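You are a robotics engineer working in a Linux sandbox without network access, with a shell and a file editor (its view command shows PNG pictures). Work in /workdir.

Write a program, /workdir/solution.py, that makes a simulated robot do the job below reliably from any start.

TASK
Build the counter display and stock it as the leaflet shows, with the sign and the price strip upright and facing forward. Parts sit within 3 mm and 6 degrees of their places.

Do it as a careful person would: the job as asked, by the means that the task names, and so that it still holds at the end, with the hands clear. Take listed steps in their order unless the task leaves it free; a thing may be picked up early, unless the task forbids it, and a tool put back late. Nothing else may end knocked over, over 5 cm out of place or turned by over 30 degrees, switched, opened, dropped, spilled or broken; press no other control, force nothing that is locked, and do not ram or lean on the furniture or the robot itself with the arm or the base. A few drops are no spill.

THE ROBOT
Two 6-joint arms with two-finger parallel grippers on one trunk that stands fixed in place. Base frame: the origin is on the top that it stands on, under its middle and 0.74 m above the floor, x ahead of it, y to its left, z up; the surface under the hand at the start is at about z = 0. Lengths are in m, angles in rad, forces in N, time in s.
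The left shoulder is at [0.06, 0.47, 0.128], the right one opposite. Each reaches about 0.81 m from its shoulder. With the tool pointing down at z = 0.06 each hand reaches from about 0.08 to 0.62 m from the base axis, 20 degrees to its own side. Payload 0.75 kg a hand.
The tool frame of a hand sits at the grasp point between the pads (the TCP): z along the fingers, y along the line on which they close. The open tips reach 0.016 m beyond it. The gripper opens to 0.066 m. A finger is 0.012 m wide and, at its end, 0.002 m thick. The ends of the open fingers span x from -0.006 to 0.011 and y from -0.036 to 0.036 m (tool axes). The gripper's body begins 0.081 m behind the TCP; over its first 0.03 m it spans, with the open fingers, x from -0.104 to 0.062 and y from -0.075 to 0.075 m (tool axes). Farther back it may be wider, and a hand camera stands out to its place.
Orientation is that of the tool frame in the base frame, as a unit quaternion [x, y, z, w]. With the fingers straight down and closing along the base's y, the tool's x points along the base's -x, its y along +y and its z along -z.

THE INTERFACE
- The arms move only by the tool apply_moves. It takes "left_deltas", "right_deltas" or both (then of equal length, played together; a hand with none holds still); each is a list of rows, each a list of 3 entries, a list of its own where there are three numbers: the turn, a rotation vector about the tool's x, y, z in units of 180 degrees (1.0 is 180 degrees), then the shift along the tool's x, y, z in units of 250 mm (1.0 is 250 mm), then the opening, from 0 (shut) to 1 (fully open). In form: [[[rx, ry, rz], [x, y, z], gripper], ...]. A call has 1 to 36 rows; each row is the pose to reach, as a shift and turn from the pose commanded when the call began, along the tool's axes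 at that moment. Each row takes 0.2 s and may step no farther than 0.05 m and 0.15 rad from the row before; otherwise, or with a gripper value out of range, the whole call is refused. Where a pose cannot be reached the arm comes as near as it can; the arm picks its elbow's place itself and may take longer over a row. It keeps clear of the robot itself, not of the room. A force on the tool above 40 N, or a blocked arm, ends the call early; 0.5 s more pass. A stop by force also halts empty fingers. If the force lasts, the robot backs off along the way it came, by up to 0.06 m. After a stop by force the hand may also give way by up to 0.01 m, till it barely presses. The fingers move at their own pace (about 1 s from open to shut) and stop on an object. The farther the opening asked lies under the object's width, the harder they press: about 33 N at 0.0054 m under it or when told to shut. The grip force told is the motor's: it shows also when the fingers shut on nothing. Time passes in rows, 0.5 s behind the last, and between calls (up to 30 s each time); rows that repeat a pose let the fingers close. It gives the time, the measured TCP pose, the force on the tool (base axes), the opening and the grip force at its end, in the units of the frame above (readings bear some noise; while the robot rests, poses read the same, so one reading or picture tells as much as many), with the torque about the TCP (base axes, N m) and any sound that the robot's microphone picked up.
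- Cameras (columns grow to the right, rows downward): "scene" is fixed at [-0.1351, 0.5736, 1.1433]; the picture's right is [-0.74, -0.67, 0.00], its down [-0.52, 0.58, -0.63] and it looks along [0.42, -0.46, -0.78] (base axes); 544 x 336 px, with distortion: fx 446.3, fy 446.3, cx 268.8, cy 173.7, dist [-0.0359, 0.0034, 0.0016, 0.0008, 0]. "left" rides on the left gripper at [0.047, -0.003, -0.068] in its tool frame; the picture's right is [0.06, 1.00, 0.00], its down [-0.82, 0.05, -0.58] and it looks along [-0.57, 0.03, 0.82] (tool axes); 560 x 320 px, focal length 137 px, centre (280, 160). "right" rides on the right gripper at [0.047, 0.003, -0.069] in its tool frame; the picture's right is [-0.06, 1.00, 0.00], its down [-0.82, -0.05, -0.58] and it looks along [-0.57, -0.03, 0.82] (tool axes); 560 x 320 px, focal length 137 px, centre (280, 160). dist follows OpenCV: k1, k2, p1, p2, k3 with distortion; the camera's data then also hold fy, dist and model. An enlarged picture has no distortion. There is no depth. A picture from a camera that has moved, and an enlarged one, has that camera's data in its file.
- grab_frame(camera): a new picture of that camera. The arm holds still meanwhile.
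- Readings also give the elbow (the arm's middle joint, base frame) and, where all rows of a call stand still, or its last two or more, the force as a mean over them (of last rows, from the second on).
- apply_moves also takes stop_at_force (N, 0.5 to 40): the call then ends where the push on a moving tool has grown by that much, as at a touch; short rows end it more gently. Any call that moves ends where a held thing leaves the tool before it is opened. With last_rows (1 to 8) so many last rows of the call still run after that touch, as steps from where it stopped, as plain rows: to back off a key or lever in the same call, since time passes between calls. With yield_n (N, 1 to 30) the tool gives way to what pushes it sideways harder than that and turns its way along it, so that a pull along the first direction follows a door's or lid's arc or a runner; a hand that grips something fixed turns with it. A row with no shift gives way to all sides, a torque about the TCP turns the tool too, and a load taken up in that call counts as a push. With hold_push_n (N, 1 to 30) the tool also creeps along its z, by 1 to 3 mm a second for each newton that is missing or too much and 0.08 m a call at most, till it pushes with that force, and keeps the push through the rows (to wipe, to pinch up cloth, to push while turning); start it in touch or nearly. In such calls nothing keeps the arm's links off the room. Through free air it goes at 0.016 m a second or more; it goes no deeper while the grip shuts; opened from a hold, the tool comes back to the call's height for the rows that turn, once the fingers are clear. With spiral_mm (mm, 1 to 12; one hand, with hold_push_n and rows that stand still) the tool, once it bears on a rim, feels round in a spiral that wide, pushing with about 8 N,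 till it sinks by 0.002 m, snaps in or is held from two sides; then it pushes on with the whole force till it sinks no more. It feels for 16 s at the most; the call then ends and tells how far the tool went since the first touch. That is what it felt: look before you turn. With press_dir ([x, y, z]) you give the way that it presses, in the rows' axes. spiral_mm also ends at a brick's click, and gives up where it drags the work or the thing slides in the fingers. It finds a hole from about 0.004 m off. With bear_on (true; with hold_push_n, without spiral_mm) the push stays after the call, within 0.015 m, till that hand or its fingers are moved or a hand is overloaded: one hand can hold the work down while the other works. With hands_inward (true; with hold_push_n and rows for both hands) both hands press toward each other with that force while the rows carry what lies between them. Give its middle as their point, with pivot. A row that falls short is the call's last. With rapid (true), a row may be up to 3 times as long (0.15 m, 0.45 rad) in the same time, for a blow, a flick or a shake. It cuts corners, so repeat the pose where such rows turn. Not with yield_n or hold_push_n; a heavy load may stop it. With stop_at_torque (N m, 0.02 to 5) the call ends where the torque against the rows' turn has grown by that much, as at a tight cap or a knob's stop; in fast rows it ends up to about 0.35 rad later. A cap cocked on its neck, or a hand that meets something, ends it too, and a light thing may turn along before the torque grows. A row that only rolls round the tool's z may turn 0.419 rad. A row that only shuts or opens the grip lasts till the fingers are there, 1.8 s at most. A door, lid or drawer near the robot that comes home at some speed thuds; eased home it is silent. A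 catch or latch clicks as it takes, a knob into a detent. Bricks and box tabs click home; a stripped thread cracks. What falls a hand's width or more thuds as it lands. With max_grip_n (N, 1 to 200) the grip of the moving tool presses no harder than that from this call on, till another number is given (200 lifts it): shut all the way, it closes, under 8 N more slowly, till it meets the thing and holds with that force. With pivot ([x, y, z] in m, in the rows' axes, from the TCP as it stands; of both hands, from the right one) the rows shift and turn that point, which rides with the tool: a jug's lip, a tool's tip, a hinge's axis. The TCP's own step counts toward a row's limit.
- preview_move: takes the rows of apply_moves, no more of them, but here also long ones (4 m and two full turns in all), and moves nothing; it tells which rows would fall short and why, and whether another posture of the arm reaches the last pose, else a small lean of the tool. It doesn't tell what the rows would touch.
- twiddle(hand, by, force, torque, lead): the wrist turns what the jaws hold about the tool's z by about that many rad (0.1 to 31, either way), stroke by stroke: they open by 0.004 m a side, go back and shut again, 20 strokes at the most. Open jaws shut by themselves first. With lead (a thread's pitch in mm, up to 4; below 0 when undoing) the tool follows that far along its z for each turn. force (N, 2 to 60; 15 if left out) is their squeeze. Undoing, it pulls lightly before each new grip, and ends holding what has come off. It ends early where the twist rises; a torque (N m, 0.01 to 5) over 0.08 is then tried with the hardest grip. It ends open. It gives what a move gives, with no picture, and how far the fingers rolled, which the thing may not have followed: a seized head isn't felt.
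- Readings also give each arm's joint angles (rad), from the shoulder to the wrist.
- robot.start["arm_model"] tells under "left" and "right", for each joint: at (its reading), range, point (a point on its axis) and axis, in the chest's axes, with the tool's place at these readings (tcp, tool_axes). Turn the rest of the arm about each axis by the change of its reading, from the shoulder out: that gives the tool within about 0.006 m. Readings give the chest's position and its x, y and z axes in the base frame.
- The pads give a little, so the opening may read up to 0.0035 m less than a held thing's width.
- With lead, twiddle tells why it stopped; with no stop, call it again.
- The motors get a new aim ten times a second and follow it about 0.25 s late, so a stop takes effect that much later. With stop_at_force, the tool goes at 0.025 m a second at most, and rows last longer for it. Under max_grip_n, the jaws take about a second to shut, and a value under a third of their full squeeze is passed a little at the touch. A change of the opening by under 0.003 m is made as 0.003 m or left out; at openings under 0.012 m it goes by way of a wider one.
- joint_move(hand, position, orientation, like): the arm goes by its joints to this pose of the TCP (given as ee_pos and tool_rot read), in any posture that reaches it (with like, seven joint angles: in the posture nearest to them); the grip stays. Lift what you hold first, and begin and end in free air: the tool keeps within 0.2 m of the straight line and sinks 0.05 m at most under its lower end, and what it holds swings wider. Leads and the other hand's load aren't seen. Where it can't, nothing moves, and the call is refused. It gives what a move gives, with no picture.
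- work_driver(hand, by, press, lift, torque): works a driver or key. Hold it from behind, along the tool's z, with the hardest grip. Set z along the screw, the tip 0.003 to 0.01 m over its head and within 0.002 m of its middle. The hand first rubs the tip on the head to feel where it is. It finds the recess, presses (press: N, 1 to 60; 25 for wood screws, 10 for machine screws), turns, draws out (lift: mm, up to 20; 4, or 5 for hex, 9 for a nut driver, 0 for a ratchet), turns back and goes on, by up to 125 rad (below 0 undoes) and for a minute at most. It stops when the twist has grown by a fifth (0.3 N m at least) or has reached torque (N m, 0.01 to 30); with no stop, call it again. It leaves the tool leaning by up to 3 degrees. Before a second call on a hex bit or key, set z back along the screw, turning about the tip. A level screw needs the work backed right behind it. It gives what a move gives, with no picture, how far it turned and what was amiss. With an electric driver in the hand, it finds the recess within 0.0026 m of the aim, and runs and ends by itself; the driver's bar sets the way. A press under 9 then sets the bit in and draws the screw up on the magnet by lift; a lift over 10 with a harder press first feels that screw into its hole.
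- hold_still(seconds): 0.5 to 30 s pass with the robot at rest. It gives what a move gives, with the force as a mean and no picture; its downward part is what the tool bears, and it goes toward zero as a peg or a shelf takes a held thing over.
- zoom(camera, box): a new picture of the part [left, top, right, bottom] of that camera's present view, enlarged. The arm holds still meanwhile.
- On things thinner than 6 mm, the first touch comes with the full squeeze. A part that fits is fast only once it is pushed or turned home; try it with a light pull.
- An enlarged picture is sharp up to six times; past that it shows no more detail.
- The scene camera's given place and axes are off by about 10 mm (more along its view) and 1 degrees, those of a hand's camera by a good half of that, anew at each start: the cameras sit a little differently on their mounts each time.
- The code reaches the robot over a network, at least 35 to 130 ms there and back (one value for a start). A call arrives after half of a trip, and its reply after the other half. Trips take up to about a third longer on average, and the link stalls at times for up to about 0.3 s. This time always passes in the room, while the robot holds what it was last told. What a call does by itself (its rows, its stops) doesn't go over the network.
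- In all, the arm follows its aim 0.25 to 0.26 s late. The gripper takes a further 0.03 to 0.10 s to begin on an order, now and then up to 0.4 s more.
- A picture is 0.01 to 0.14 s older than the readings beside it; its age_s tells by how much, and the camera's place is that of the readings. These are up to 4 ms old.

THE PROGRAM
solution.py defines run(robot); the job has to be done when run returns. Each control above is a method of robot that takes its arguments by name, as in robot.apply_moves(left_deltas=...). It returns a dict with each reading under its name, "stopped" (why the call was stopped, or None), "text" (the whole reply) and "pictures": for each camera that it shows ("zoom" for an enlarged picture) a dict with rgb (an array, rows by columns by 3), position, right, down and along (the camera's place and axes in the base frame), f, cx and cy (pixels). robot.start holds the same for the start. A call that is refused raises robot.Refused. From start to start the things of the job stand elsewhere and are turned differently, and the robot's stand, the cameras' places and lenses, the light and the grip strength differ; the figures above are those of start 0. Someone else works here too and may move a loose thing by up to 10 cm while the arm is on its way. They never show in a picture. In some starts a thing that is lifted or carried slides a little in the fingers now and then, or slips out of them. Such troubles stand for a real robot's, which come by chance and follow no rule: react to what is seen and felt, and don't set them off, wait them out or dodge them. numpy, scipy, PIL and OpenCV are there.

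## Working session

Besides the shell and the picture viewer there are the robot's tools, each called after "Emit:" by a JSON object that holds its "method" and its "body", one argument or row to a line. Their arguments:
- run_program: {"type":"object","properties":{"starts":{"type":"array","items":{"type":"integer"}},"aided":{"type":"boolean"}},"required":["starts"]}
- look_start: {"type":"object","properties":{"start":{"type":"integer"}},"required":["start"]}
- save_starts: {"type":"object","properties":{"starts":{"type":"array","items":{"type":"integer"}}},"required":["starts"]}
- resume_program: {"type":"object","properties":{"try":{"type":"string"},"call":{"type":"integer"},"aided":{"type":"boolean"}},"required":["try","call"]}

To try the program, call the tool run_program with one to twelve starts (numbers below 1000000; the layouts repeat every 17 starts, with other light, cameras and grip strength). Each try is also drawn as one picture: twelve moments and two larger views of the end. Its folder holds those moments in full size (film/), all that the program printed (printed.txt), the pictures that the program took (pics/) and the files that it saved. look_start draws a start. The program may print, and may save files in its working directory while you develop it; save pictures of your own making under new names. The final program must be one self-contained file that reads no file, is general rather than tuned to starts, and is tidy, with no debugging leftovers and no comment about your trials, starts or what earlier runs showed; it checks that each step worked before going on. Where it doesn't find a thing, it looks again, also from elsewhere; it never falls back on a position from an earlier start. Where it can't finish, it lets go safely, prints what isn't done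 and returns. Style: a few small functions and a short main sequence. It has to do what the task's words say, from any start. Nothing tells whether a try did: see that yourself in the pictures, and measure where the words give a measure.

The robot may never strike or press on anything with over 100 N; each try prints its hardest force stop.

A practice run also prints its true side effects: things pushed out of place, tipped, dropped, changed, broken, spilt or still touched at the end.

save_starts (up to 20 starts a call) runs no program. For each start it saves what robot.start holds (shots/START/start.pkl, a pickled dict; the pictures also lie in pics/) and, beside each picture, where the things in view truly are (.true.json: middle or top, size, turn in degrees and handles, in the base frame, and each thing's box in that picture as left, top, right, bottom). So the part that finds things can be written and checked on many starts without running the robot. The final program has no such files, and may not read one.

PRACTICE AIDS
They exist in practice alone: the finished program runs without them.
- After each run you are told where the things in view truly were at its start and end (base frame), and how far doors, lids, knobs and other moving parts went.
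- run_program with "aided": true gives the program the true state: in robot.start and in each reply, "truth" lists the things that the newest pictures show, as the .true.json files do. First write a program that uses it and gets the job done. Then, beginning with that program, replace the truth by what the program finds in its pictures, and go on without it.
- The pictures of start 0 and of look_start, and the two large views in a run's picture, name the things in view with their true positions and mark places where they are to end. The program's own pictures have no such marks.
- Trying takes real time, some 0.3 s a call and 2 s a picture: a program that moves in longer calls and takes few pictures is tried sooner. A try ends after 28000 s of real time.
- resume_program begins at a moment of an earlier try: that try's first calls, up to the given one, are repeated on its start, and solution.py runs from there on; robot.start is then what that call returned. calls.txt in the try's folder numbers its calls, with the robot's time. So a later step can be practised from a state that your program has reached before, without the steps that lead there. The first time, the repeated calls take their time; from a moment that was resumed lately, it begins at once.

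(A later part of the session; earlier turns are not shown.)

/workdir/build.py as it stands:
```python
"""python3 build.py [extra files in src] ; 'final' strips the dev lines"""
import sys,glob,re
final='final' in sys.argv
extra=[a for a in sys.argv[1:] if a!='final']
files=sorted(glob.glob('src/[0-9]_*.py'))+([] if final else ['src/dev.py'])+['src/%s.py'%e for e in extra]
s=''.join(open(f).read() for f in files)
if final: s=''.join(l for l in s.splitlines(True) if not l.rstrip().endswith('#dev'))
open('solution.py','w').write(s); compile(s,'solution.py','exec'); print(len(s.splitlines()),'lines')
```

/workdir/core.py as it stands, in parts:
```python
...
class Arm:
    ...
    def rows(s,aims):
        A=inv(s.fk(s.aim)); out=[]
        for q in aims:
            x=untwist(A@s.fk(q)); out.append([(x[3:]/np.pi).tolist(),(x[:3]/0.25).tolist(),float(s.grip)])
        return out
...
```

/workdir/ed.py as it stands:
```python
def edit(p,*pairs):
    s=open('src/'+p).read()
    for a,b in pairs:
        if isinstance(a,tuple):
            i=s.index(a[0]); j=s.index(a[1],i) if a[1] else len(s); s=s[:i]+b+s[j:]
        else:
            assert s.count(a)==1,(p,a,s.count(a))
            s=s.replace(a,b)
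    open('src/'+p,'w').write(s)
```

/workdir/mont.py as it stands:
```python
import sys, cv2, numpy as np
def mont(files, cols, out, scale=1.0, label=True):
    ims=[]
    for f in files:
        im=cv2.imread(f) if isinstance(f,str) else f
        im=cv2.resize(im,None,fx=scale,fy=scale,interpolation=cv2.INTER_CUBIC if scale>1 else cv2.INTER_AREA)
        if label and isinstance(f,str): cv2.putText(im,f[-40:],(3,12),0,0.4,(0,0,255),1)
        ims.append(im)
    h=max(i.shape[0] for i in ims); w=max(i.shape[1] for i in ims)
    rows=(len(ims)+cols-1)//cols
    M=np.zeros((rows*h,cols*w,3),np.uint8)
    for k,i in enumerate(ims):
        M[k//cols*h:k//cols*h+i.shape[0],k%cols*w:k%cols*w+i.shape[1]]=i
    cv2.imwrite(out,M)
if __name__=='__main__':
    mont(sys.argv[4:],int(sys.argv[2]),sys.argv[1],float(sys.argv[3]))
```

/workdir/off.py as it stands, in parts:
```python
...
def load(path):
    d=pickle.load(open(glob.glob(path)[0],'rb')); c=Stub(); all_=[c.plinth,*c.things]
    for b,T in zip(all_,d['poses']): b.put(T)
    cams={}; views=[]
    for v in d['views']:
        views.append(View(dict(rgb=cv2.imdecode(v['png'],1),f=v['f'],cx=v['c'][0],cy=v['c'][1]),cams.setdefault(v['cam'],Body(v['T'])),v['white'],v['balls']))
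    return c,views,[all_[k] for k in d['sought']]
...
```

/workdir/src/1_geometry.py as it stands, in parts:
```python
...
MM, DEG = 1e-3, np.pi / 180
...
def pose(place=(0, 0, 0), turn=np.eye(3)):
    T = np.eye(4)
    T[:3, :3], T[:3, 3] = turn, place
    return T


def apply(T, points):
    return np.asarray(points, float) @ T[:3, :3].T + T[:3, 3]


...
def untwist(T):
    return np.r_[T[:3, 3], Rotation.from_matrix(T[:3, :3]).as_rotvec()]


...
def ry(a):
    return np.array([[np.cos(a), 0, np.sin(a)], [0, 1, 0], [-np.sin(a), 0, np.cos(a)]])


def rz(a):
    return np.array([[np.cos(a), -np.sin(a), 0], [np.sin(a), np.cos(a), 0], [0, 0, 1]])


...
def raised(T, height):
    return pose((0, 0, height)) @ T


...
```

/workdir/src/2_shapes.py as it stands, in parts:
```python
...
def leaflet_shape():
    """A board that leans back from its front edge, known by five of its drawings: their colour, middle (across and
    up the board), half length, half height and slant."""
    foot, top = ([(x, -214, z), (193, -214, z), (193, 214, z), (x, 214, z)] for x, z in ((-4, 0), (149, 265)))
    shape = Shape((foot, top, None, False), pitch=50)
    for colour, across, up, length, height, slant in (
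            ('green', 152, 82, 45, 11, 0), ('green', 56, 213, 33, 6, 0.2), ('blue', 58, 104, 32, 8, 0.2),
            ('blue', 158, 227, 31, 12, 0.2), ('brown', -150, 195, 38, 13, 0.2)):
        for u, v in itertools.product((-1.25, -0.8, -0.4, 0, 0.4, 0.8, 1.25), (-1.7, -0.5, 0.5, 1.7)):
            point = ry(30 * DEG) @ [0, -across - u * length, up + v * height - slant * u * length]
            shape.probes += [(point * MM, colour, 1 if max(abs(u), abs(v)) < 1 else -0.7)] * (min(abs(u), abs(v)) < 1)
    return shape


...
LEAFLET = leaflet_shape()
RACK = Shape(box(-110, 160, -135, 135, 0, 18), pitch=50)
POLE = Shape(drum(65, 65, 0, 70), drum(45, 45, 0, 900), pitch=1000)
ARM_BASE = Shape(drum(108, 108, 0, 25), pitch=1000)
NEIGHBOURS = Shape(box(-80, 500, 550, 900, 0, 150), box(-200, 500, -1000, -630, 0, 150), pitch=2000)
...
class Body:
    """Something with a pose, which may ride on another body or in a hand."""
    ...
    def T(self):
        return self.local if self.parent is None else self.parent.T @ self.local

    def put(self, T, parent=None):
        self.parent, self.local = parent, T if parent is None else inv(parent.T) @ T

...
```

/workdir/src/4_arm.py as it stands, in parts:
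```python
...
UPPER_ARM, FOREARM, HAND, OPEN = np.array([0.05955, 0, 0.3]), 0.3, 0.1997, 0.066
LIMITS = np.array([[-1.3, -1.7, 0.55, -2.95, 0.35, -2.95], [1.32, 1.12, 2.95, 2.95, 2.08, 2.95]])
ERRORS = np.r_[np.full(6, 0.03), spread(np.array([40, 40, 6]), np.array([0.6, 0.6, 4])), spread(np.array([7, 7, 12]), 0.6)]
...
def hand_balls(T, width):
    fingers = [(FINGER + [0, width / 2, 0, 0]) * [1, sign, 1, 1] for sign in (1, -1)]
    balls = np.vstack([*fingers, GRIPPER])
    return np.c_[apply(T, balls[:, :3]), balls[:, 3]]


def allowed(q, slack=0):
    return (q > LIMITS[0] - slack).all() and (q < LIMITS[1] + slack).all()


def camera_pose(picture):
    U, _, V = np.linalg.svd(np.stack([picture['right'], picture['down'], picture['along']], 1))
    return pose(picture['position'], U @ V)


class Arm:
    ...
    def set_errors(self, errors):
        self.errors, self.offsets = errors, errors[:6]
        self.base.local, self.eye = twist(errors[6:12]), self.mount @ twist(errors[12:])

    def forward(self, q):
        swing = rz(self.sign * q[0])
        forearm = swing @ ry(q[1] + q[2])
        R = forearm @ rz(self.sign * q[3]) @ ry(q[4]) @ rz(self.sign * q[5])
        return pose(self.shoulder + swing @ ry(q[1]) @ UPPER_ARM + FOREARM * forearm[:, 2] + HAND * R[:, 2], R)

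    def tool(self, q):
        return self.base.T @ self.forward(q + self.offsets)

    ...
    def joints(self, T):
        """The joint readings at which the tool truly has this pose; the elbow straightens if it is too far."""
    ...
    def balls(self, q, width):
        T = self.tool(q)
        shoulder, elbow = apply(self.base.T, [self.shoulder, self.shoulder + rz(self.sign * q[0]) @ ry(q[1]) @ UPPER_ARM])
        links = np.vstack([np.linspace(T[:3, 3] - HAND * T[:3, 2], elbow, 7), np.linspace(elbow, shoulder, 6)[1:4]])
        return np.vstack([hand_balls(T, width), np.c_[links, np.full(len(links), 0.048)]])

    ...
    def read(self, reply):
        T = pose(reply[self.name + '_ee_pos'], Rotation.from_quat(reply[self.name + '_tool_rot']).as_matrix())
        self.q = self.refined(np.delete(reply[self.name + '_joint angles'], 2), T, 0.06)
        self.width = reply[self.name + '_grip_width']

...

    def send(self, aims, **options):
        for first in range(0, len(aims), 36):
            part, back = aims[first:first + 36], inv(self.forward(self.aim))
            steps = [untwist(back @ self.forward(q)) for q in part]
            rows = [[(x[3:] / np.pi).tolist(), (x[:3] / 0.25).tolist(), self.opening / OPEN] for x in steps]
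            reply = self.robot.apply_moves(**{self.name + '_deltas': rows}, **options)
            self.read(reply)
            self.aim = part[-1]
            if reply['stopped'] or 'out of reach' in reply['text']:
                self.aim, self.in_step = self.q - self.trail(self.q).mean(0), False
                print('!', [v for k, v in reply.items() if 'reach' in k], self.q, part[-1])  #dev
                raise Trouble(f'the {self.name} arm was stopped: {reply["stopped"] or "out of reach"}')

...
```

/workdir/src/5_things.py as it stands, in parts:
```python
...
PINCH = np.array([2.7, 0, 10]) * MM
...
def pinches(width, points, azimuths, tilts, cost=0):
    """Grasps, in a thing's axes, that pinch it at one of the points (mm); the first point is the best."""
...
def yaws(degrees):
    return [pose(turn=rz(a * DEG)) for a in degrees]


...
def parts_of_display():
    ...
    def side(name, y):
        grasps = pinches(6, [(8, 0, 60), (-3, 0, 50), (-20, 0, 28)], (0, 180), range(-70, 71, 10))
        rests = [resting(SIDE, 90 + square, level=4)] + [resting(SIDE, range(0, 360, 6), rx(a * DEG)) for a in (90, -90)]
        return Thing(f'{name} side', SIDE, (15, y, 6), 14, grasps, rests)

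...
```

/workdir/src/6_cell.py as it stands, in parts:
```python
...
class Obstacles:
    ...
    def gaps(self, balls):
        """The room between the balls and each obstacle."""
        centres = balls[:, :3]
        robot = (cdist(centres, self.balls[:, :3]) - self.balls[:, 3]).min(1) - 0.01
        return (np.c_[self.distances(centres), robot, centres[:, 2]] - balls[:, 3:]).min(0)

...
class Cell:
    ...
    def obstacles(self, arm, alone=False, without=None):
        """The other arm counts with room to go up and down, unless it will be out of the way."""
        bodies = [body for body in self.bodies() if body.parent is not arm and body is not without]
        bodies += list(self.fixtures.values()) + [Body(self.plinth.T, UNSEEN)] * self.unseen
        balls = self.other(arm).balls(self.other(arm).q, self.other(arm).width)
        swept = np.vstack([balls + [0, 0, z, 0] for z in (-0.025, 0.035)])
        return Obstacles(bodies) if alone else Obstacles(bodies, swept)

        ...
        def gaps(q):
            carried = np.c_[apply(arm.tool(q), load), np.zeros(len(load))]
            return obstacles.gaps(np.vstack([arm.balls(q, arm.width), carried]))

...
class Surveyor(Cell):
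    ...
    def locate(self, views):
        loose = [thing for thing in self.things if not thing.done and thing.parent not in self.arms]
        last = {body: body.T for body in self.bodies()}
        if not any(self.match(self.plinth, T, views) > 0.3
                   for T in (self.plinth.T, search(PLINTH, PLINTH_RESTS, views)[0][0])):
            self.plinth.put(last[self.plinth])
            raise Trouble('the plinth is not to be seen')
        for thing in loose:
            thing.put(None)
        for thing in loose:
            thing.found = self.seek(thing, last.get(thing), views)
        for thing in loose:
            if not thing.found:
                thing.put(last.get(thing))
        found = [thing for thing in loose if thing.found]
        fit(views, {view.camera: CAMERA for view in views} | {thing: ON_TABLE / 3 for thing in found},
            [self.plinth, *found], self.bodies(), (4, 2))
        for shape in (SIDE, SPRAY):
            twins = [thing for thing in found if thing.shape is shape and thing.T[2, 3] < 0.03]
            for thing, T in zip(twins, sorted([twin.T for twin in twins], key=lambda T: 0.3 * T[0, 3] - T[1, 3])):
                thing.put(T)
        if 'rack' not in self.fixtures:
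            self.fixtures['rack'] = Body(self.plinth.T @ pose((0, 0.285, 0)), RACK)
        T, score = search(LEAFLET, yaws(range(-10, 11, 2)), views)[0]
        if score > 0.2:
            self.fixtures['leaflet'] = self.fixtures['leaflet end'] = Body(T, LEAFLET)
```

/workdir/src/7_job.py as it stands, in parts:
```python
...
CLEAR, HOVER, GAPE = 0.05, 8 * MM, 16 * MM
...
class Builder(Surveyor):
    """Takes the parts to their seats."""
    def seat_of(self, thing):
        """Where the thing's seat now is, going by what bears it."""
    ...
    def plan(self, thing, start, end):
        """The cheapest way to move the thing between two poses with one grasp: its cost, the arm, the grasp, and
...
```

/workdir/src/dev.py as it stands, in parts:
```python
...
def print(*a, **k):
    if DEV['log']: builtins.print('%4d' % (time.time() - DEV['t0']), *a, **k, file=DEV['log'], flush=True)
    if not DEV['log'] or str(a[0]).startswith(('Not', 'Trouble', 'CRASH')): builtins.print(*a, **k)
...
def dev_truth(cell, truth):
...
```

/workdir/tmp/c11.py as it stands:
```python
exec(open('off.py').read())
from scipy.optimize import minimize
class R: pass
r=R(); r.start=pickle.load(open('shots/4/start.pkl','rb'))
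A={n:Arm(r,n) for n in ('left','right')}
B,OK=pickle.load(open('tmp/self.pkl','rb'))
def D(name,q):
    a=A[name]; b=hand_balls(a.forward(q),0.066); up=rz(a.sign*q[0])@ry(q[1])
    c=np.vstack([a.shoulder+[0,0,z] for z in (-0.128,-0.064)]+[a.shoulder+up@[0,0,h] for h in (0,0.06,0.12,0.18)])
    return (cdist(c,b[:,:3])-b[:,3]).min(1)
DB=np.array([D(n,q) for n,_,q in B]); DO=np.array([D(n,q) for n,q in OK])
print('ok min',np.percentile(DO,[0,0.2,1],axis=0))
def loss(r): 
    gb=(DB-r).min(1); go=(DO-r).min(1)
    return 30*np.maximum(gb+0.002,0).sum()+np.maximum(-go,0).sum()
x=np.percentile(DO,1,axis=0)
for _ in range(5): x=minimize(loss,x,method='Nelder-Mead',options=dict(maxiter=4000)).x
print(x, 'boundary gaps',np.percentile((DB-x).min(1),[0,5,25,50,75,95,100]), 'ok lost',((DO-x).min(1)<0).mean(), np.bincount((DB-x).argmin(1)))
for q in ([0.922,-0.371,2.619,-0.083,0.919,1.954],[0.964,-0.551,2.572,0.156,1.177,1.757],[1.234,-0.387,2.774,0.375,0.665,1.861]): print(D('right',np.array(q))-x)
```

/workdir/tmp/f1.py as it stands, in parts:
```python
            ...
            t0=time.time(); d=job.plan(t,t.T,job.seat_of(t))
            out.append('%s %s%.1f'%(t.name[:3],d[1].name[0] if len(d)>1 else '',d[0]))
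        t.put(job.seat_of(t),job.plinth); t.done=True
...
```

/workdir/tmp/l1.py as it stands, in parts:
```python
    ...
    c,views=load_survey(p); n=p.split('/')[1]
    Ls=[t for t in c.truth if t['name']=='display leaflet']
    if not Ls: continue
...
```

```bash
cd /workdir && cat >> tmp/c11.py <<'E'
g=(DB-x).min(1)
for k in np.argsort(-g)[:26]:
    n,_,q=B[k]; a=A[n]; T=a.forward(q); b=hand_balls(T,0.066)
    print(n[0],q.round(2),'%.3f'%g[k],(DB[k]-x).argmin(),T[:3,3],'pole %.3f'%(norm(b[:,:2],axis=1)-b[:,3]).min(), 'low %.3f'%(b[:,2]-b[:,3]).min())
E
python3 - < tmp/c11.py | tail -26
```

```text
r [-1.17 -0.55  2.16  0.9   1.44 -2.26] 0.075 5 [ 0.286 -0.607  0.28 ] pole 0.557 low 0.248
r [-1.18 -0.36  2.25  0.89  1.71 -1.99] 0.041 5 [ 0.267 -0.567  0.225] pole 0.580 low 0.205
r [-1.18 -0.57  2.23  0.66  1.75 -2.54] 0.036 5 [ 0.224 -0.551  0.236] pole 0.512 low 0.207
r [-1.23 -0.88  2.46  0.94  1.75  0.02] 0.028 5 [ 0.233 -0.484  0.248] pole 0.475 low 0.211
r [-1.15 -0.24  2.5   0.62  1.4  -2.14] 0.027 5 [ 0.223 -0.554  0.099] pole 0.559 low 0.076
r [-1.17 -0.44  2.33  0.65  1.82 -1.14] 0.026 5 [ 0.213 -0.531  0.2  ] pole 0.536 low 0.163
l [-1.16 -0.63  2.32  0.61  1.84 -1.27] 0.022 5 [0.2   0.516 0.219] pole 0.513 low 0.188
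r [-1.16  0.    2.51  0.61  1.26 -1.61] 0.020 0 [ 0.218 -0.562  0.044] pole 0.565 low 0.009
r [-1.17 -0.78  2.69  1.    1.6  -1.02] 0.019 5 [ 0.243 -0.472  0.183] pole 0.480 low 0.147
l [-1.18 -0.79  2.24  0.33  1.97 -0.92] 0.018 5 [0.143 0.513 0.237] pole 0.484 low 0.208
r [-1.2  -0.76  2.57  0.68  1.66 -0.94] 0.018 5 [ 0.205 -0.496  0.17 ] pole 0.491 low 0.136
r [-1.24 -1.02  2.35  0.98  1.75 -2.79] 0.017 5 [ 0.234 -0.474  0.294] pole 0.393 low 0.255
r [-1.17 -0.56  2.37  0.69  1.97  0.23] 0.014 5 [ 0.196 -0.492  0.222] pole 0.504 low 0.192
r [-1.16 -0.8   2.29  0.86  2.   -2.41] 0.014 5 [ 0.207 -0.463  0.278] pole 0.443 low 0.249
l [-1.17 -0.91  2.43  0.46  1.64  1.83] 0.011 5 [0.178 0.521 0.196] pole 0.473 low 0.177
r [-1.19 -1.03  2.28  0.4   2.02 -0.89] 0.011 5 [ 0.135 -0.47   0.245] pole 0.426 low 0.218
r [-1.21 -0.96  2.73  0.5   1.23 -0.67] 0.009 2 [ 0.185 -0.547  0.115] pole 0.492 low 0.088
r [-1.18 -0.81  2.45  0.27  1.85 -0.84] 0.006 5 [ 0.128 -0.502  0.176] pole 0.479 low 0.147
l [-1.18 -0.73  2.59  0.45  1.5   1.63] 0.003 5 [0.177 0.525 0.131] pole 0.495 low 0.108
r [-0.27 -0.59  2.74 -0.39  0.82  1.55] 0.001 0 [ 0.214 -0.569  0.059] pole 0.495 low 0.037
l [-0.31 -0.64  2.57  0.02  1.37  0.07] 0.001 0 [0.176 0.502 0.103] pole 0.467 low 0.087
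r [-0.53 -0.35  2.64  0.11  0.89  2.09] 0.000 0 [ 0.217 -0.544  0.035] pole 0.509 low 0.016
l [ 0.41 -0.84  2.7   0.14  1.02 -1.6 ] 0.000 0 [0.191 0.386 0.094] pole 0.308 low 0.070
l [-0.41 -0.7   2.66  0.24  1.09  1.15] -0.001 0 [0.215 0.491 0.088] pole 0.472 low 0.066
l [ 0.24 -0.8   2.74  0.05  0.99 -0.61] -0.002 0 [0.201 0.427 0.076] pole 0.385 low 0.056
r [-0.19 -0.77  2.67  0.15  1.11 -2.39] -0.002 0 [ 0.207 -0.47   0.092] pole 0.383 low 0.070
```

```bash
cd /workdir && sed -i 's/^def loss/keep=np.array([q[0]>-1.1 for _,_,q in B]); DB=DB[keep]; B=[b for b,k in zip(B,keep) if k]\ndef loss/' tmp/c11.py && python3 - < tmp/c11.py | head -12; python3 - <<'E'
import pickle,numpy as np
B,OK=pickle.load(open('/workdir/tmp/self.pkl','rb'))
print(min(q[0] for n,q in OK if n=='left'),min(q[0] for n,q in OK if n=='right'), min(q[2] for _,_,q in B if q[0]>-1.1))
E
grep -v '#\|seek\|truth\|  off\|^ *[0-9]* cal' runs/017_start12/log.txt | grep 'side\|Trouble\|leaflet' | head -20 | cut -c1-150
```

```text
ok min [[0.109 0.061 0.027 0.039 0.071 0.104]
 [0.12  0.077 0.037 0.059 0.084 0.115]
 [0.13  0.087 0.049 0.069 0.098 0.129]]
[0.141 0.084 0.049 0.07  0.074 0.05 ] boundary gaps [-0.038 -0.028 -0.02  -0.014 -0.008 -0.002  0.002] ok lost 0.04426229508196721 [145   0  31  41]
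[-0.     0.034  0.043  0.047  0.083  0.156]
[0.004 0.032 0.042 0.034 0.064 0.134]
[-0.018  0.005  0.03   0.047  0.075  0.138]
l [ 0.04 -0.91  2.54 -0.14  1.71  0.95] 0.002 2 [0.121 0.496 0.147] pole 0.430 low 0.123
r [-0.38 -1.06  2.5   0.09  1.85 -0.54] 0.002 2 [ 0.099 -0.467  0.169] pole 0.409 low 0.148
r [-0.27 -0.59  2.74 -0.39  0.82  1.55] 0.001 0 [ 0.214 -0.569  0.059] pole 0.495 low 0.037
l [-0.31 -0.64  2.57  0.02  1.37  0.07] 0.001 0 [0.176 0.502 0.103] pole 0.467 low 0.087
r [-0.53 -0.35  2.64  0.11  0.89  2.09] 0.001 0 [ 0.217 -0.544  0.035] pole 0.509 low 0.016
-1.198689269301079 -1.1567842261181973 2.2929741285662026
 215   at right side (array([-0.015,  0.282,  0.075]), 'up 1.00')
 215   at left side (array([0.055, 0.282, 0.076]), 'up 1.00')
 215   leaflet [ 0.17  -0.276]
 216 Trouble: neither arm can take the right side to its place
 319   at right side (array([-0.015,  0.282,  0.077]), 'up 1.00')
 319   at left side (array([0.056, 0.282, 0.076]), 'up 1.00')
 319   leaflet [ 0.169 -0.272]
 319 Trouble: neither arm can take the right side to its place
 425   at right side (array([-0.015,  0.281,  0.076]), 'up 1.00')
 425   at left side (array([0.056, 0.281, 0.076]), 'up 1.00')
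 425   leaflet [ 0.165 -0.273]
 425 == right side left 3.63 direct inf tilt -20 [ 8.  0. 60.] [0.34  0.1   0.006]
 444   held 0 [-0.6 -0.2 1.3 | -0.0 0.2 0.4] right side 0.73 
 450   held 0 [0.0 -0.3 -0.1 | -0.2 0.0 0.2] right side 0.77 
 462   held 0 [0.0 -0.2 -0.7 | -0.2 -0.1 0.1] right side 0.68  plinth 0.95 [0.8 -0.9 -0.0 | 0.0 0.0 -0.3]
 469   held 0 [-0.7 0.1 0.9 | 0.2 0.7 0.0] right side 0.79  plinth 0.81 [-0.3 0.1 -0.0 | 0.0 -0.0 -0.1]
 474 == right side right 2.36 direct 2.36 tilt 30 [-20.   0.  28.] None
 497   held 0 [0.3 0.0 -2.1 | 0.0 1.4 -0.3] right side 0.63 
 500   held 0 [-1.0 -0.1 -0.2 | -0.1 1.3 -0.0] right side 0.64 
 511   held 0 [1.4 -0.7 2.0 | -0.4 -2.8 -0.2] right side 0.79  plinth 0.93 [-0.5 0.5 -0.0 | 0.0 0.0 0.4]
```

```bash
cd /workdir && cat > tmp/e.py <<'E'
exec(open('ed.py').read())
edit('4_arm.py',
("[[-1.3, -1.7,","[[-1.12, -1.7,"),
(("def allowed","def camera_pose"),'''def from_shoulder(q, sign=1):
    """The tool's pose in this posture, with the shoulder as the origin."""
    swing = rz(sign * q[0])
    forearm = swing @ ry(q[1] + q[2])
    R = forearm @ rz(sign * q[3]) @ ry(q[4]) @ rz(sign * q[5])
    return pose(swing @ ry(q[1]) @ UPPER_ARM + FOREARM * forearm[:, 2] + HAND * R[:, 2], R)


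def cramped(q):
    """By how much the hand comes too near to its own arm's foot, shoulder or upper arm."""
    if q[2] < 2.2:
        return -1
    own, hand = [(0, 0, -0.128), (0, 0, 0), rz(q[0]) @ ry(q[1]) @ (0, 0, 0.06)], hand_balls(from_shoulder(q), OPEN)
    return (hand[:, 3] + [[0.147], [0.057], [0.076]] - cdist(own, hand[:, :3])).max()


def allowed(q, slack=0):
    return (q > LIMITS[0] - slack).all() and (q < LIMITS[1] + slack).all() and cramped(q) < 0.2 * slack


'''),
(("    def forward","    def tool"),'''    def forward(self, q):
        return pose(self.shoulder) @ from_shoulder(q, self.sign)

'''))
E
python3 tmp/e.py; python3 build.py
cat >> off.py <<'E'
def load_job(path, fixtures_from=None):
    """a Builder in the state of a saved fit (no robot)"""
    run=path.split('/')[1]; n=int(run.split('start')[1])
    class R: pass
    r=R(); r.start=pickle.load(open('shots/%d/start.pkl'%(n%17),'rb')); job=Builder(r); job.unseen=False
    s=pickle.load(open('runs/%s/000survey.pkl'%run,'rb')); d=pickle.load(open(glob.glob(path)[0],'rb'))
    for a,e in zip(job.arms,s['errors']): a.set_errors(e)
    for b,T in zip([job.plinth,*job.things],d['poses']): b.put(T); b.found=T is not None
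    for t,done in zip(job.things,d['done']): t.done=done
    shapes={'leaflet':LEAFLET,'next':NEIGHBOURS,'leaflet end':LEAFLET,'far leaflet':LEAFLET,'pole':POLE,'left':ARM_BASE,'right':ARM_BASE,'rack':RACK}
    job.fixtures={k:Body(T,shapes[k]) for k,T in d['fixtures'].items()}
    return job
E
cat > tmp/p1.py <<'E'
exec(open('off.py').read())
job=load_job('runs/017_start12/003pick.pkl'); t=job.things[0]; stop=job.seat_of(job.things[1])
print([a.errors.round(3) for a in job.arms])
print('first',job.plan(t,t.T,stop)[0])
arm=job.arms[1]; ob=job.obstacles(arm,alone=True,without=t); names=['P']+[x.name for x in job.things[1:]]+list(job.fixtures)+['arm','table']
for g in t.grasps:
    row=[]
    for T,op in ((stop,g.width+GAPE),(job.seat_of(t),g.width+0.004)):
        qs=[arm.joints(raised(T@g.T,h)) for h in (0.05,0)]; gs=np.min([ob.gaps(arm.balls(q,op)) for q in qs],0)
        row.append((all(map(allowed,qs)),'%.1f %s'%(gs.min()*1e3,names[gs.argmin()]),qs[1].round(2)))
    if row[1][0] and row[0][2][2]>0.3 and (row[0][0] or row[0][2][0]<1.4): print((apply(g.T,PINCH)/MM).round(),g.T[:3,2].round(2),*row[0],'|',*row[1][:2])
E
ls runs/017_start12/ | head -8; python3 - < tmp/p1.py
```

```text
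1320 lines
000survey.pkl
001survey.pkl
002survey.pkl
003pick.pkl
004pick.pkl
005fit.pkl
006fit.pkl
007fit.pkl
[array([ 0.003,  0.004,  0.003,  0.066, -0.026,  0.024,  0.013,  0.033,  0.004, -0.006, -0.003, -0.03 , -0.002,  0.003, -0.001,  0.002, -0.002, -0.004]), array([-0.011,  0.004, -0.011,  0.07 , -0.029, -0.008,  0.001,  0.029,  0.001, -0.   , -0.   , -0.059, -0.002, -0.006,  0.009,  0.   , -0.   , -0.001])]
first 0.07236885505690989
[ 8.  0. 60.] [ 0.5   0.   -0.87] False 38.8 P [ 1.27  1.04  0.47 -0.57  1.5   1.26] | True 38.8 P
[ 8.  0. 60.] [ 0.64  0.   -0.77] False 38.6 P [ 1.32  0.96  0.69 -0.76  1.37  1.42] | True 38.6 P
[ 8.  0. 60.] [ 0.77  0.   -0.64] False 32.4 orange jar [ 1.37  0.94  0.82 -0.96  1.31  1.57] | True 38.7 P
[ 8.  0. 60.] [ 0.77 -0.   -0.64] False 0.3 orange jar [ 1.37  0.94  0.83 -0.97  1.31 -1.55] | True 19.4 white board
[ 8.  0. 60.] [ 0.64 -0.   -0.77] False 28.8 orange jar [ 1.33  0.96  0.71 -0.76  1.36 -1.71] | True 38.6 P
[ 8.  0. 60.] [ 0.5  -0.   -0.87] False 38.7 P [ 1.28  1.02  0.51 -0.57  1.48 -1.86] | True 38.7 P
[-3.  0. 50.] [ 0.5   0.   -0.87] False 28.8 P [ 1.29  1.    0.58 -0.58  1.45  1.31] | True 28.8 P
[-3.  0. 50.] [ 0.64  0.   -0.77] False 28.6 P [ 1.34  0.95  0.75 -0.77  1.35  1.46] | True 28.6 P
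[-3.  0. 50.] [ 0.77  0.   -0.64] False 22.4 orange jar [ 1.38  0.94  0.85 -0.97  1.3   1.61] | True 28.7 P
[-3.  0. 50.] [ 0.77 -0.   -0.64] False -9.8 orange jar [ 1.39  0.94  0.87 -0.98  1.3  -1.51] | True 9.4 white board
[-3.  0. 50.] [ 0.64 -0.   -0.77] False 18.8 orange jar [ 1.35  0.95  0.77 -0.77  1.34 -1.67] | True 28.6 P
[-3.  0. 50.] [ 0.5  -0.   -0.87] False 28.7 P [ 1.3   0.99  0.61 -0.58  1.44 -1.81] | True 28.7 P
[-20.   0.  28.] [ 0.34  0.   -0.94] False 7.1 P [ 1.26  1.05  0.5  -0.4   1.51  1.26] | True 7.1 P
[-20.   0.  28.] [ 0.5   0.   -0.87] True 6.8 P [ 1.32  0.97  0.71 -0.59  1.37  1.39] | True 6.8 P
[-20.   0.  28.] [ 0.64  0.   -0.77] False 6.6 P [ 1.37  0.95  0.83 -0.79  1.31  1.53] | True 6.6 P
[-20.   0.  28.] [ 0.64 -0.   -0.77] False -3.2 orange jar [ 1.38  0.95  0.84 -0.79  1.3  -1.59] | True 6.6 P
[-20.   0.  28.] [ 0.5  -0.   -0.87] False 6.7 P [ 1.33  0.97  0.73 -0.59  1.37 -1.74] | True 6.7 P
[-20.   0.  28.] [ 0.34 -0.   -0.94] False 7.1 P [ 1.27  1.03  0.54 -0.4   1.49 -1.87] | True 7.1 P
```

```bash
cd /workdir && cat > tmp/p2.py <<'E'
exec(open('off.py').read())
LIMITS[0][2]=0.3; LIMITS[1][0]=1.33
for p in sorted(glob.glob('runs/01[67]_start*/000survey.pkl')):
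    try: job=load_job(p)
    except Exception as e: print(p,e); continue
    tr=pickle.load(open(p,'rb'))['truth']; P=[t for t in tr if t['name']=='display plinth'][0]['centre']
    out=[]
    for px,py,arm,side in ((0.316,-0.02,1,1),(0.366,-0.02,1,1),(0.316,0.03,0,0),(0.366,0.03,0,0),(0.266,0.03,0,0)):
        seat=job.plinth.T@pose((px-P[0],py-P[1],0))@job.things[side].seat; a=job.arms[arm]; res=[]
        for pt in ((8,0,60),(-20,0,28),(20,0,36)):
            best=0
            for g in pinches(6,[pt],(0,180),range(-70,71,5)):
                qs=[a.joints(raised(seat@g.T,h)) for h in (0.04,0)]
                if all(map(allowed,qs)): best=max(best,qs[0][2])
            res.append('%.2f'%best)
        out.append(' '.join(res))
    print(p[5:16],' | '.join(out))
E
python3 - < tmp/p2.py
```

```text
016_start0/ 0.54 0.65 0.68 | 0.75 0.73 0.81 | 0.86 0.88 0.93 | 0.96 0.96 0.95 | 0.72 0.80 0.82
016_start11 0.85 0.87 0.92 | 0.92 0.95 0.91 | 0.80 0.82 0.84 | 0.92 0.88 0.92 | 0.67 0.71 0.78
016_start13 0.74 0.77 0.82 | 0.87 0.86 0.85 | 0.86 0.88 0.93 | 0.97 0.95 0.95 | 0.71 0.80 0.82
016_start2/ 0.68 0.71 0.78 | 0.84 0.82 0.86 | 0.82 0.84 0.90 | 0.94 0.92 0.97 | 0.71 0.78 0.78
016_start3/ 0.72 0.75 0.81 | 0.86 0.84 0.85 | 0.83 0.85 0.90 | 0.94 0.93 0.93 | 0.68 0.77 0.79
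016_start9/ 0.70 0.72 0.77 | 0.81 0.82 0.87 | 0.92 0.92 0.98 | 0.97 1.00 0.96 | 0.80 0.87 0.89
017_start1/ 0.83 0.85 0.92 | 0.89 0.94 0.87 | 0.80 0.82 0.88 | 0.92 0.88 0.91 | 0.67 0.71 0.78
017_start10 0.73 0.76 0.82 | 0.86 0.82 0.86 | 0.84 0.86 0.91 | 0.95 0.94 0.93 | 0.74 0.80 0.80
017_start12 0.59 0.62 0.71 | 0.76 0.74 0.80 | 0.75 0.77 0.81 | 0.85 0.82 0.91 | 0.63 0.71 0.70
017_start14 0.71 0.73 0.80 | 0.86 0.84 0.88 | 0.79 0.81 0.87 | 0.92 0.89 0.94 | 0.68 0.75 0.75
017_start2/ 0.69 0.72 0.79 | 0.85 0.83 0.87 | 0.81 0.83 0.89 | 0.94 0.93 0.96 | 0.70 0.77 0.77
017_start3/ 0.72 0.72 0.79 | 0.85 0.82 0.83 | 0.83 0.85 0.90 | 0.94 0.92 0.93 | 0.68 0.78 0.80
017_start4/ 0.57 0.60 0.63 | 0.72 0.70 0.78 | 0.68 0.71 0.78 | 0.81 0.81 0.88 | 0.57 0.64 0.69
017_start5/ 0.80 0.81 0.86 | 0.85 0.88 0.83 | 0.72 0.77 0.81 | 0.85 0.82 0.91 | 0.54 0.70 0.70
017_start6/ 0.64 0.67 0.74 | 0.81 0.79 0.83 | 0.88 0.90 0.95 | 1.00 0.98 0.99 | 0.76 0.84 0.86
017_start7/ 0.66 0.69 0.76 | 0.82 0.80 0.84 | 0.81 0.83 0.89 | 0.94 0.93 0.96 | 0.73 0.77 0.82
017_start8/ 0.58 0.64 0.70 | 0.74 0.75 0.81 | 0.77 0.80 0.86 | 0.91 0.90 0.93 | 0.69 0.74 0.80
017_start9/ 0.69 0.72 0.77 | 0.80 0.81 0.86 | 0.93 0.93 0.98 | 0.98 1.00 0.96 | 0.81 0.84 0.90
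```

```bash
cd /workdir && grep -v '#\|seek\|truth\|  off\|^ *[0-9]* cal\|held [1-9]' runs/017_start9/log.txt | grep -B8 -A22 "left the tool" | cut -c1-130 | tail -34; grep truth runs/017_start9/log.txt | tail -16 | grep -i "balm"; echo; grep -v '#\|seek\|truth\|  off\|^ *[0-9]* cal\|held [1-9]\|  at ' runs/017_start1/log.txt | grep -B7 -A6 "Trouble" | cut -c1-130
```

```text
1256   held 0 [0.2 -0.3 -0.1 | -0.1 0.4 -0.2] orange jar 0.79  plinth 0.53 [0.1 -0.3 -0.0 | -0.0 -0.0 0.0] right side 0.69  left s
1256 heights 0.4 0.7 [-0.4 -0.6 0.6 | -0.3 0.3 -0.4]
1265 left 0.84 [-0.1 -0.8 0.9 | -0.6 -0.3 0.2]
1267 == teal jar right 0.3 direct 0.3 tilt -40 [ 0.  0. 25.] None
1277 pick look 0.71 [-1.3 -1.0 -0.0 | -0.0 0.0 -0.0]
1278 pick look 0.71 [-0.1 -0.2 0.2 | -0.0 0.0 0.4]
1281 grip 0.0348 [1.7 2.3 -0.0 | -0.2 -0.1 -0.5]
1282 ! [] [0.247 0.152 2.142 0.981 0.651 1.419] [0.245 0.119 2.13  0.991 0.66  1.41 ]
1282 Trouble: the right arm was stopped: stopped in row 5 (right hand): the held thing left the tool; the commanded pose is now th
1352   at teal jar (array([ 0.066, -0.246,  0.015]), 'up 1.00')
1352   at purple jar (array([0.129, 0.064, 0.016]), 'up 1.00')
1352   leaflet [ 0.174 -0.302]
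1354 == teal jar right 0.3 direct 0.3 tilt -40 [ 0.  0. 25.] None
1361 pick look 0.67 [-1.7 -1.3 -0.1 | -0.0 0.0 -0.9]
1362 pick look 0.72 [-0.0 0.0 0.1 | -0.0 0.0 -1.0]
1364 grip 0.0348 [-0.6 0.1 -0.0 | -0.0 0.1 0.0]
1365   held 0 [0.5 -0.6 1.5 | 0.0 -0.3 0.0] teal jar 0.82 
1382   held 0 [-0.1 -0.1 0.2 | -0.2 0.0 0.0] teal jar 0.55 
1399   held 0 [1.1 0.2 0.4 | 0.1 -2.0 -0.0] teal jar 0.71  plinth 0.47 [-0.5 -0.2 -0.0 | -0.0 -0.0 0.2] right side 0.77  left side
1399 heights 16.7 18.0 [2.9 -0.3 17.3 | -0.3 -2.1 -0.4]
1402 peck [0.8 -0.5 2.3 | 0.1 -0.1 0.1] [0.8 -0.3 -3.8 | -0.1 -0.2 0.2]
1407   held 0 [-1.7 0.0 -1.4 | -0.3 1.2 -0.0] teal jar 0.68  plinth 0.32 [1.9 0.1 0.0 | -0.0 -0.0 -0.5] right side 0.75  left side
1407 heights -0.8 0.1 [-0.8 1.7 -0.3 | -0.5 1.3 0.5]
1411 peck [1.7 -0.2 0.5 | -0.1 -0.1 0.1] [-0.5 -1.0 -1.2 | -0.3 0.4 -0.1]
1414 peck [0.4 0.0 4.5 | -0.3 -0.1 -0.3] [-0.0 0.1 -1.0 | -0.7 0.2 -0.3]
1416 peck [1.3 -0.7 4.7 | 0.1 0.0 -0.0] [-0.2 -0.1 -1.0 | -0.4 0.3 -0.0]
1419   held 0 [-0.1 -0.0 -0.1 | 0.0 -0.1 0.1] teal jar 0.73  plinth 0.49 [0.2 -0.1 0.0 | -0.0 -0.0 -0.1] right side 0.41  left sid
1419 heights -0.6 -0.3 [-0.8 1.6 -0.4 | -0.3 0.3 0.1]
1426   held 0 [-0.1 -0.0 -0.0 | 0.1 -0.0 0.1] teal jar 0.60  plinth 0.45 [0.1 -0.2 0.0 | -0.0 -0.0 -0.0] right side 0.69  left sid
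1427 heights -0.3 -0.1 [-0.4 1.5 -0.2 | 0.1 0.2 0.2]
1434 left 0.79 [0.1 0.0 -0.2 | -0.2 -0.1 0.2]
1286    truth red balm jar [0.343, 0.051, 0.064] -165.0 0 [0.047, 0.081]
1286    truth orange balm jar [0.343, 0.001, 0.064] -167.0 0 [0.047, 0.081]
1286    truth teal balm jar [0.433, -0.265, 0.017] -179.0 0 [0.0, 0.034]
1286    truth purple balm jar [0.495, 0.043, 0.017] 90.0 0 [0.0, 0.034]

 647 heights 0.7 1.0 [0.9 0.5 0.8 | -0.1 -0.2 -0.0]
 653 left 0.91 [1.1 0.3 -0.1 | -0.0 -0.7 0.1]
 654 == spray right 3.41 direct 3.41 tilt 60 [ 0.  0. 28.] None
 669 pick look 0.62 [-0.6 0.9 -0.2 | 0.0 0.0 0.2]
 671 pick look 0.64 [0.7 -0.0 -0.1 | 0.0 0.0 0.7]
 672 grip 0.0285 [-0.0 0.6 0.8 | -0.2 -0.3 0.5]
 674   held 0 [0.4 -0.6 1.9 | -0.2 1.6 0.1] spray 0.59 
 682 Trouble: there is no clear way for the right arm
 726   leaflet [ 0.209 -0.303]
 745   held 0 [0.5 0.4 -0.0 | 0.5 -0.1 0.0] spray 0.75 
 763   held 0 [0.9 -0.5 1.8 | 0.0 -1.1 0.1] spray 0.66  plinth 0.60 [-0.3 0.9 -0.0 | -0.0 -0.0 -0.1] right side 0.81  left side 0.
 763 heights 12.5 12.7 [-0.4 -1.0 12.6 | -0.0 -0.5 0.2]
 767 peck [-1.6 -1.8 -0.3 | -0.2 0.8 -0.2] [-0.2 -1.0 -5.6 | -0.1 0.4 -0.2]
 774   held 0 [0.3 -0.3 -0.3 | 0.1 0.2 0.1] spray 0.70  plinth 0.63 [0.0 -0.0 -0.0 | -0.0 -0.0 -0.1] right side 0.72  left side 0.
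```

```bash
cd /workdir && cat > tmp/e.py <<'E'
exec(open('ed.py').read())
edit('4_arm.py',("0.55, -2.95, 0.35, -2.95], [1.32,","0.48, -2.95, 0.35, -2.95], [1.328,"),
('''        for first in range(0, len(aims), 36):
''','''        """Aims at these postures in turn, with more between them where a step would be too long."""
        aims = [q for a, b in zip([self.aim, *aims], aims) for q in np.linspace(a, b, self.rows(a, b) + 1)[1:]]
        for first in range(0, len(aims), 36):
'''),
('''    def send(self''','''    def rows(self, a, b):
        x = untwist(inv(self.forward(a)) @ self.forward(b))
        return int(max(norm(x[:3]) / 0.044, norm(x[3:]) / 0.13)) + 1

    def send(self'''))
edit('5_things.py',("[(8, 0, 60), (-3, 0, 50), (-20, 0, 28)], (0, 180), range(-70, 71, 10))","[(8, 0, 60), (-3, 0, 50), (14, 0, 36), (-20, 0, 28)], (0, 180), range(-70, 71, 5))"))
edit('6_cell.py',("yaws(range(-10, 11, 2))","[pose(turn=self.fixtures['rack'].T[:3, :3])]"))
edit('2_shapes.py',("((-4, 0), (149, 265))","((-6, 0), (147, 265))"))
E
python3 tmp/e.py; python3 build.py; ls shots | tr '\n' ' '
cat > tmp/f2.py <<'E'
import sys
exec(open('off.py').read())
def layout(n,cal):
    p='runs/%s/000survey.pkl'%cal; job=load_job(p); tr0=pickle.load(open(p,'rb'))['truth']
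    P0=[t for t in tr0 if t['name']=='display plinth'][0]; W=job.plinth.T@inv(pose((*P0['centre'][:2],0)))
    tr={}
    for k in (n,n+17):
      for f in glob.glob(f'shots/{k}/pics/000_*.true.json'):
        for t in json.load(open(f))['things']: tr[t['name'],tuple(np.round(t['centre'],2))]=t
    tr=list(tr.values()); P=[t for t in tr if t['name']=='display plinth'][0]
    job.plinth.put(W@pose((*P['centre'][:2],0))); T=job.plinth.T
    L=[t for t in tr if t['name']=='display leaflet']
    LT=W@pose((*L[0]['centre'][:2],0))@pose((-0.0965,0,0)) if L else T@pose((0.17,-0.33,0))
    job.fixtures|={'rack':Body(T@pose((0,0.285,0)),RACK),'leaflet':Body(LT,LEAFLET),'leaflet end':Body(LT,LEAFLET),'next':Body(T,NEIGHBOURS),'far leaflet':Body(T@pose((0.15,0.63,0)),LEAFLET)}
    for t in job.things: t.put(None); t.found=False
    for t,T in dev_truth(job,tr).items(): t.put(T); t.found=True
    return job
if __name__=='__main__' and len(sys.argv)>1:
  cals=['017_start%d'%k for k in (12,4,8,1,5,9)]
  for n in map(int,sys.argv[1:]):
    job=layout(n,cals[n%6]); out=[]; t0=time.time()
    for t in job.things:
        if t.found:
            d=job.plan(t,t.T,job.seat_of(t))
            out.append('%s %s%.1f'%(t.name[:2],d[1].name[0] if len(d)>1 else '',d[0]))
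        else: out.append(t.name[:2]+' -')
        t.put(job.seat_of(t),job.plinth); t.done=True
    print(n,'|'.join(out),'%.0fs'%(time.time()-t0))
E
(OMP_NUM_THREADS=1 OPENBLAS_NUM_THREADS=1 python3 - 0 1 2 3 4 5 6 7 8 < tmp/f2.py > tmp/o1.txt &  OMP_NUM_THREADS=1 OPENBLAS_NUM_THREADS=1 python3 - 9 10 11 12 13 14 15 16 < tmp/f2.py > tmp/o2.txt; wait); cat tmp/o1.txt tmp/o2.txt
```

```text
1326 lines
0 1 10 11 12 13 14 15 16 2 3 4 5 6 7 8 9 0 ri r1.6|le l0.0|wh r0.3|gr r0.4|pr l1.6|si l0.7|sp l1.5|sp r0.3|sp r3.2|sp r0.3|re -|or r0.3|te r0.3|pu r0.2 16s
1 ri r1.3|le l0.0|wh r0.3|gr r0.4|pr l1.6|si l0.6|sp l2.9|sp r0.3|sp r0.3|sp r0.4|re l0.2|or l1.3|te r2.2|pu r0.2 15s
2 ri l1.1|le l0.0|wh r0.4|gr r0.8|pr l1.5|si l0.2|sp l0.2|sp l0.3|sp l1.5|sp r0.3|re r0.9|or r0.5|te r0.4|pu r0.2 15s
3 ri l0.0|le l0.0|wh inf|gr r1.5|pr inf|si l0.0|sp l0.2|sp r0.4|sp r0.3|sp r0.3|re r3.9|or l0.6|te r0.7|pu r0.2 15s
4 ri r1.3|le l0.0|wh r2.0|gr r0.4|pr l1.6|si l0.7|sp r0.2|sp r0.5|sp r0.3|sp r0.4|re r1.9|or l1.2|te r0.3|pu r0.2 15s
5 ri l0.5|le l0.0|wh r0.4|gr r0.7|pr l1.5|si l0.2|sp l0.2|sp l0.3|sp l0.7|sp inf|re r0.9|or l0.3|te r0.4|pu r0.2 16s
6 ri inf|le l0.0|wh r0.3|gr r2.1|pr l1.5|si l0.3|sp l0.3|sp inf|sp r0.3|sp r0.3|re l0.3|or r0.3|te r0.3|pu r0.2 16s
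7 ri l0.9|le l0.0|wh r0.6|gr r2.3|pr l1.5|si l0.3|sp l0.2|sp l0.6|sp r0.3|sp r0.3|re r3.8|or l0.3|te r0.3|pu r0.2 15s
8 ri l0.1|le l0.0|wh r0.7|gr r2.3|pr l1.5|si l0.1|sp l0.2|sp l0.5|sp r0.3|sp r0.3|re r1.8|or l2.8|te r0.5|pu l0.2 15s
9 ri inf|le l0.0|wh r0.3|gr r0.6|pr l1.6|si l0.6|sp l0.2|sp l2.0|sp r0.3|sp r0.3|re r0.2|or inf|te r0.3|pu l3.8 14s
10 ri inf|le l0.0|wh r2.1|gr r0.4|pr l1.5|si l0.3|sp l0.2|sp r0.3|sp l2.3|sp r0.3|re r0.2|or r0.3|te r0.3|pu r0.2 16s
11 ri l0.1|le l0.0|wh r0.7|gr r2.4|pr l1.5|si l0.1|sp l0.2|sp l0.3|sp r0.3|sp r0.3|re r2.0|or l0.3|te r0.5|pu r0.2 16s
12 ri inf|le l0.0|wh r2.1|gr r0.4|pr l1.5|si l0.3|sp l0.4|sp inf|sp l1.3|sp r0.3|re r0.3|or r0.4|te r0.3|pu r0.2 15s
13 ri inf|le l0.0|wh r0.3|gr r0.4|pr l1.5|si l0.3|sp l0.2|sp l0.9|sp r0.3|sp r0.3|re r0.3|or l1.4|te r0.3|pu r0.2 15s
14 ri l0.7|le l0.0|wh r0.6|gr r2.2|pr l1.5|si l0.3|sp l0.2|sp l1.2|sp r0.3|sp r0.3|re r0.4|or r0.3|te r0.3|pu r0.2 16s
15 ri r8.1|le l0.0|wh r0.3|gr r0.4|pr l1.5|si l0.3|sp l0.2|sp r0.7|sp r0.3|sp r0.3|re r0.2|or r0.3|te r0.3|pu r0.2 17s
16 ri l0.1|le l0.0|wh r0.7|gr r2.3|pr l1.5|si l0.1|sp l0.3|sp r1.3|sp r0.4|sp r0.3|re l0.2|or l0.5|te r0.3|pu r0.2 16s
```

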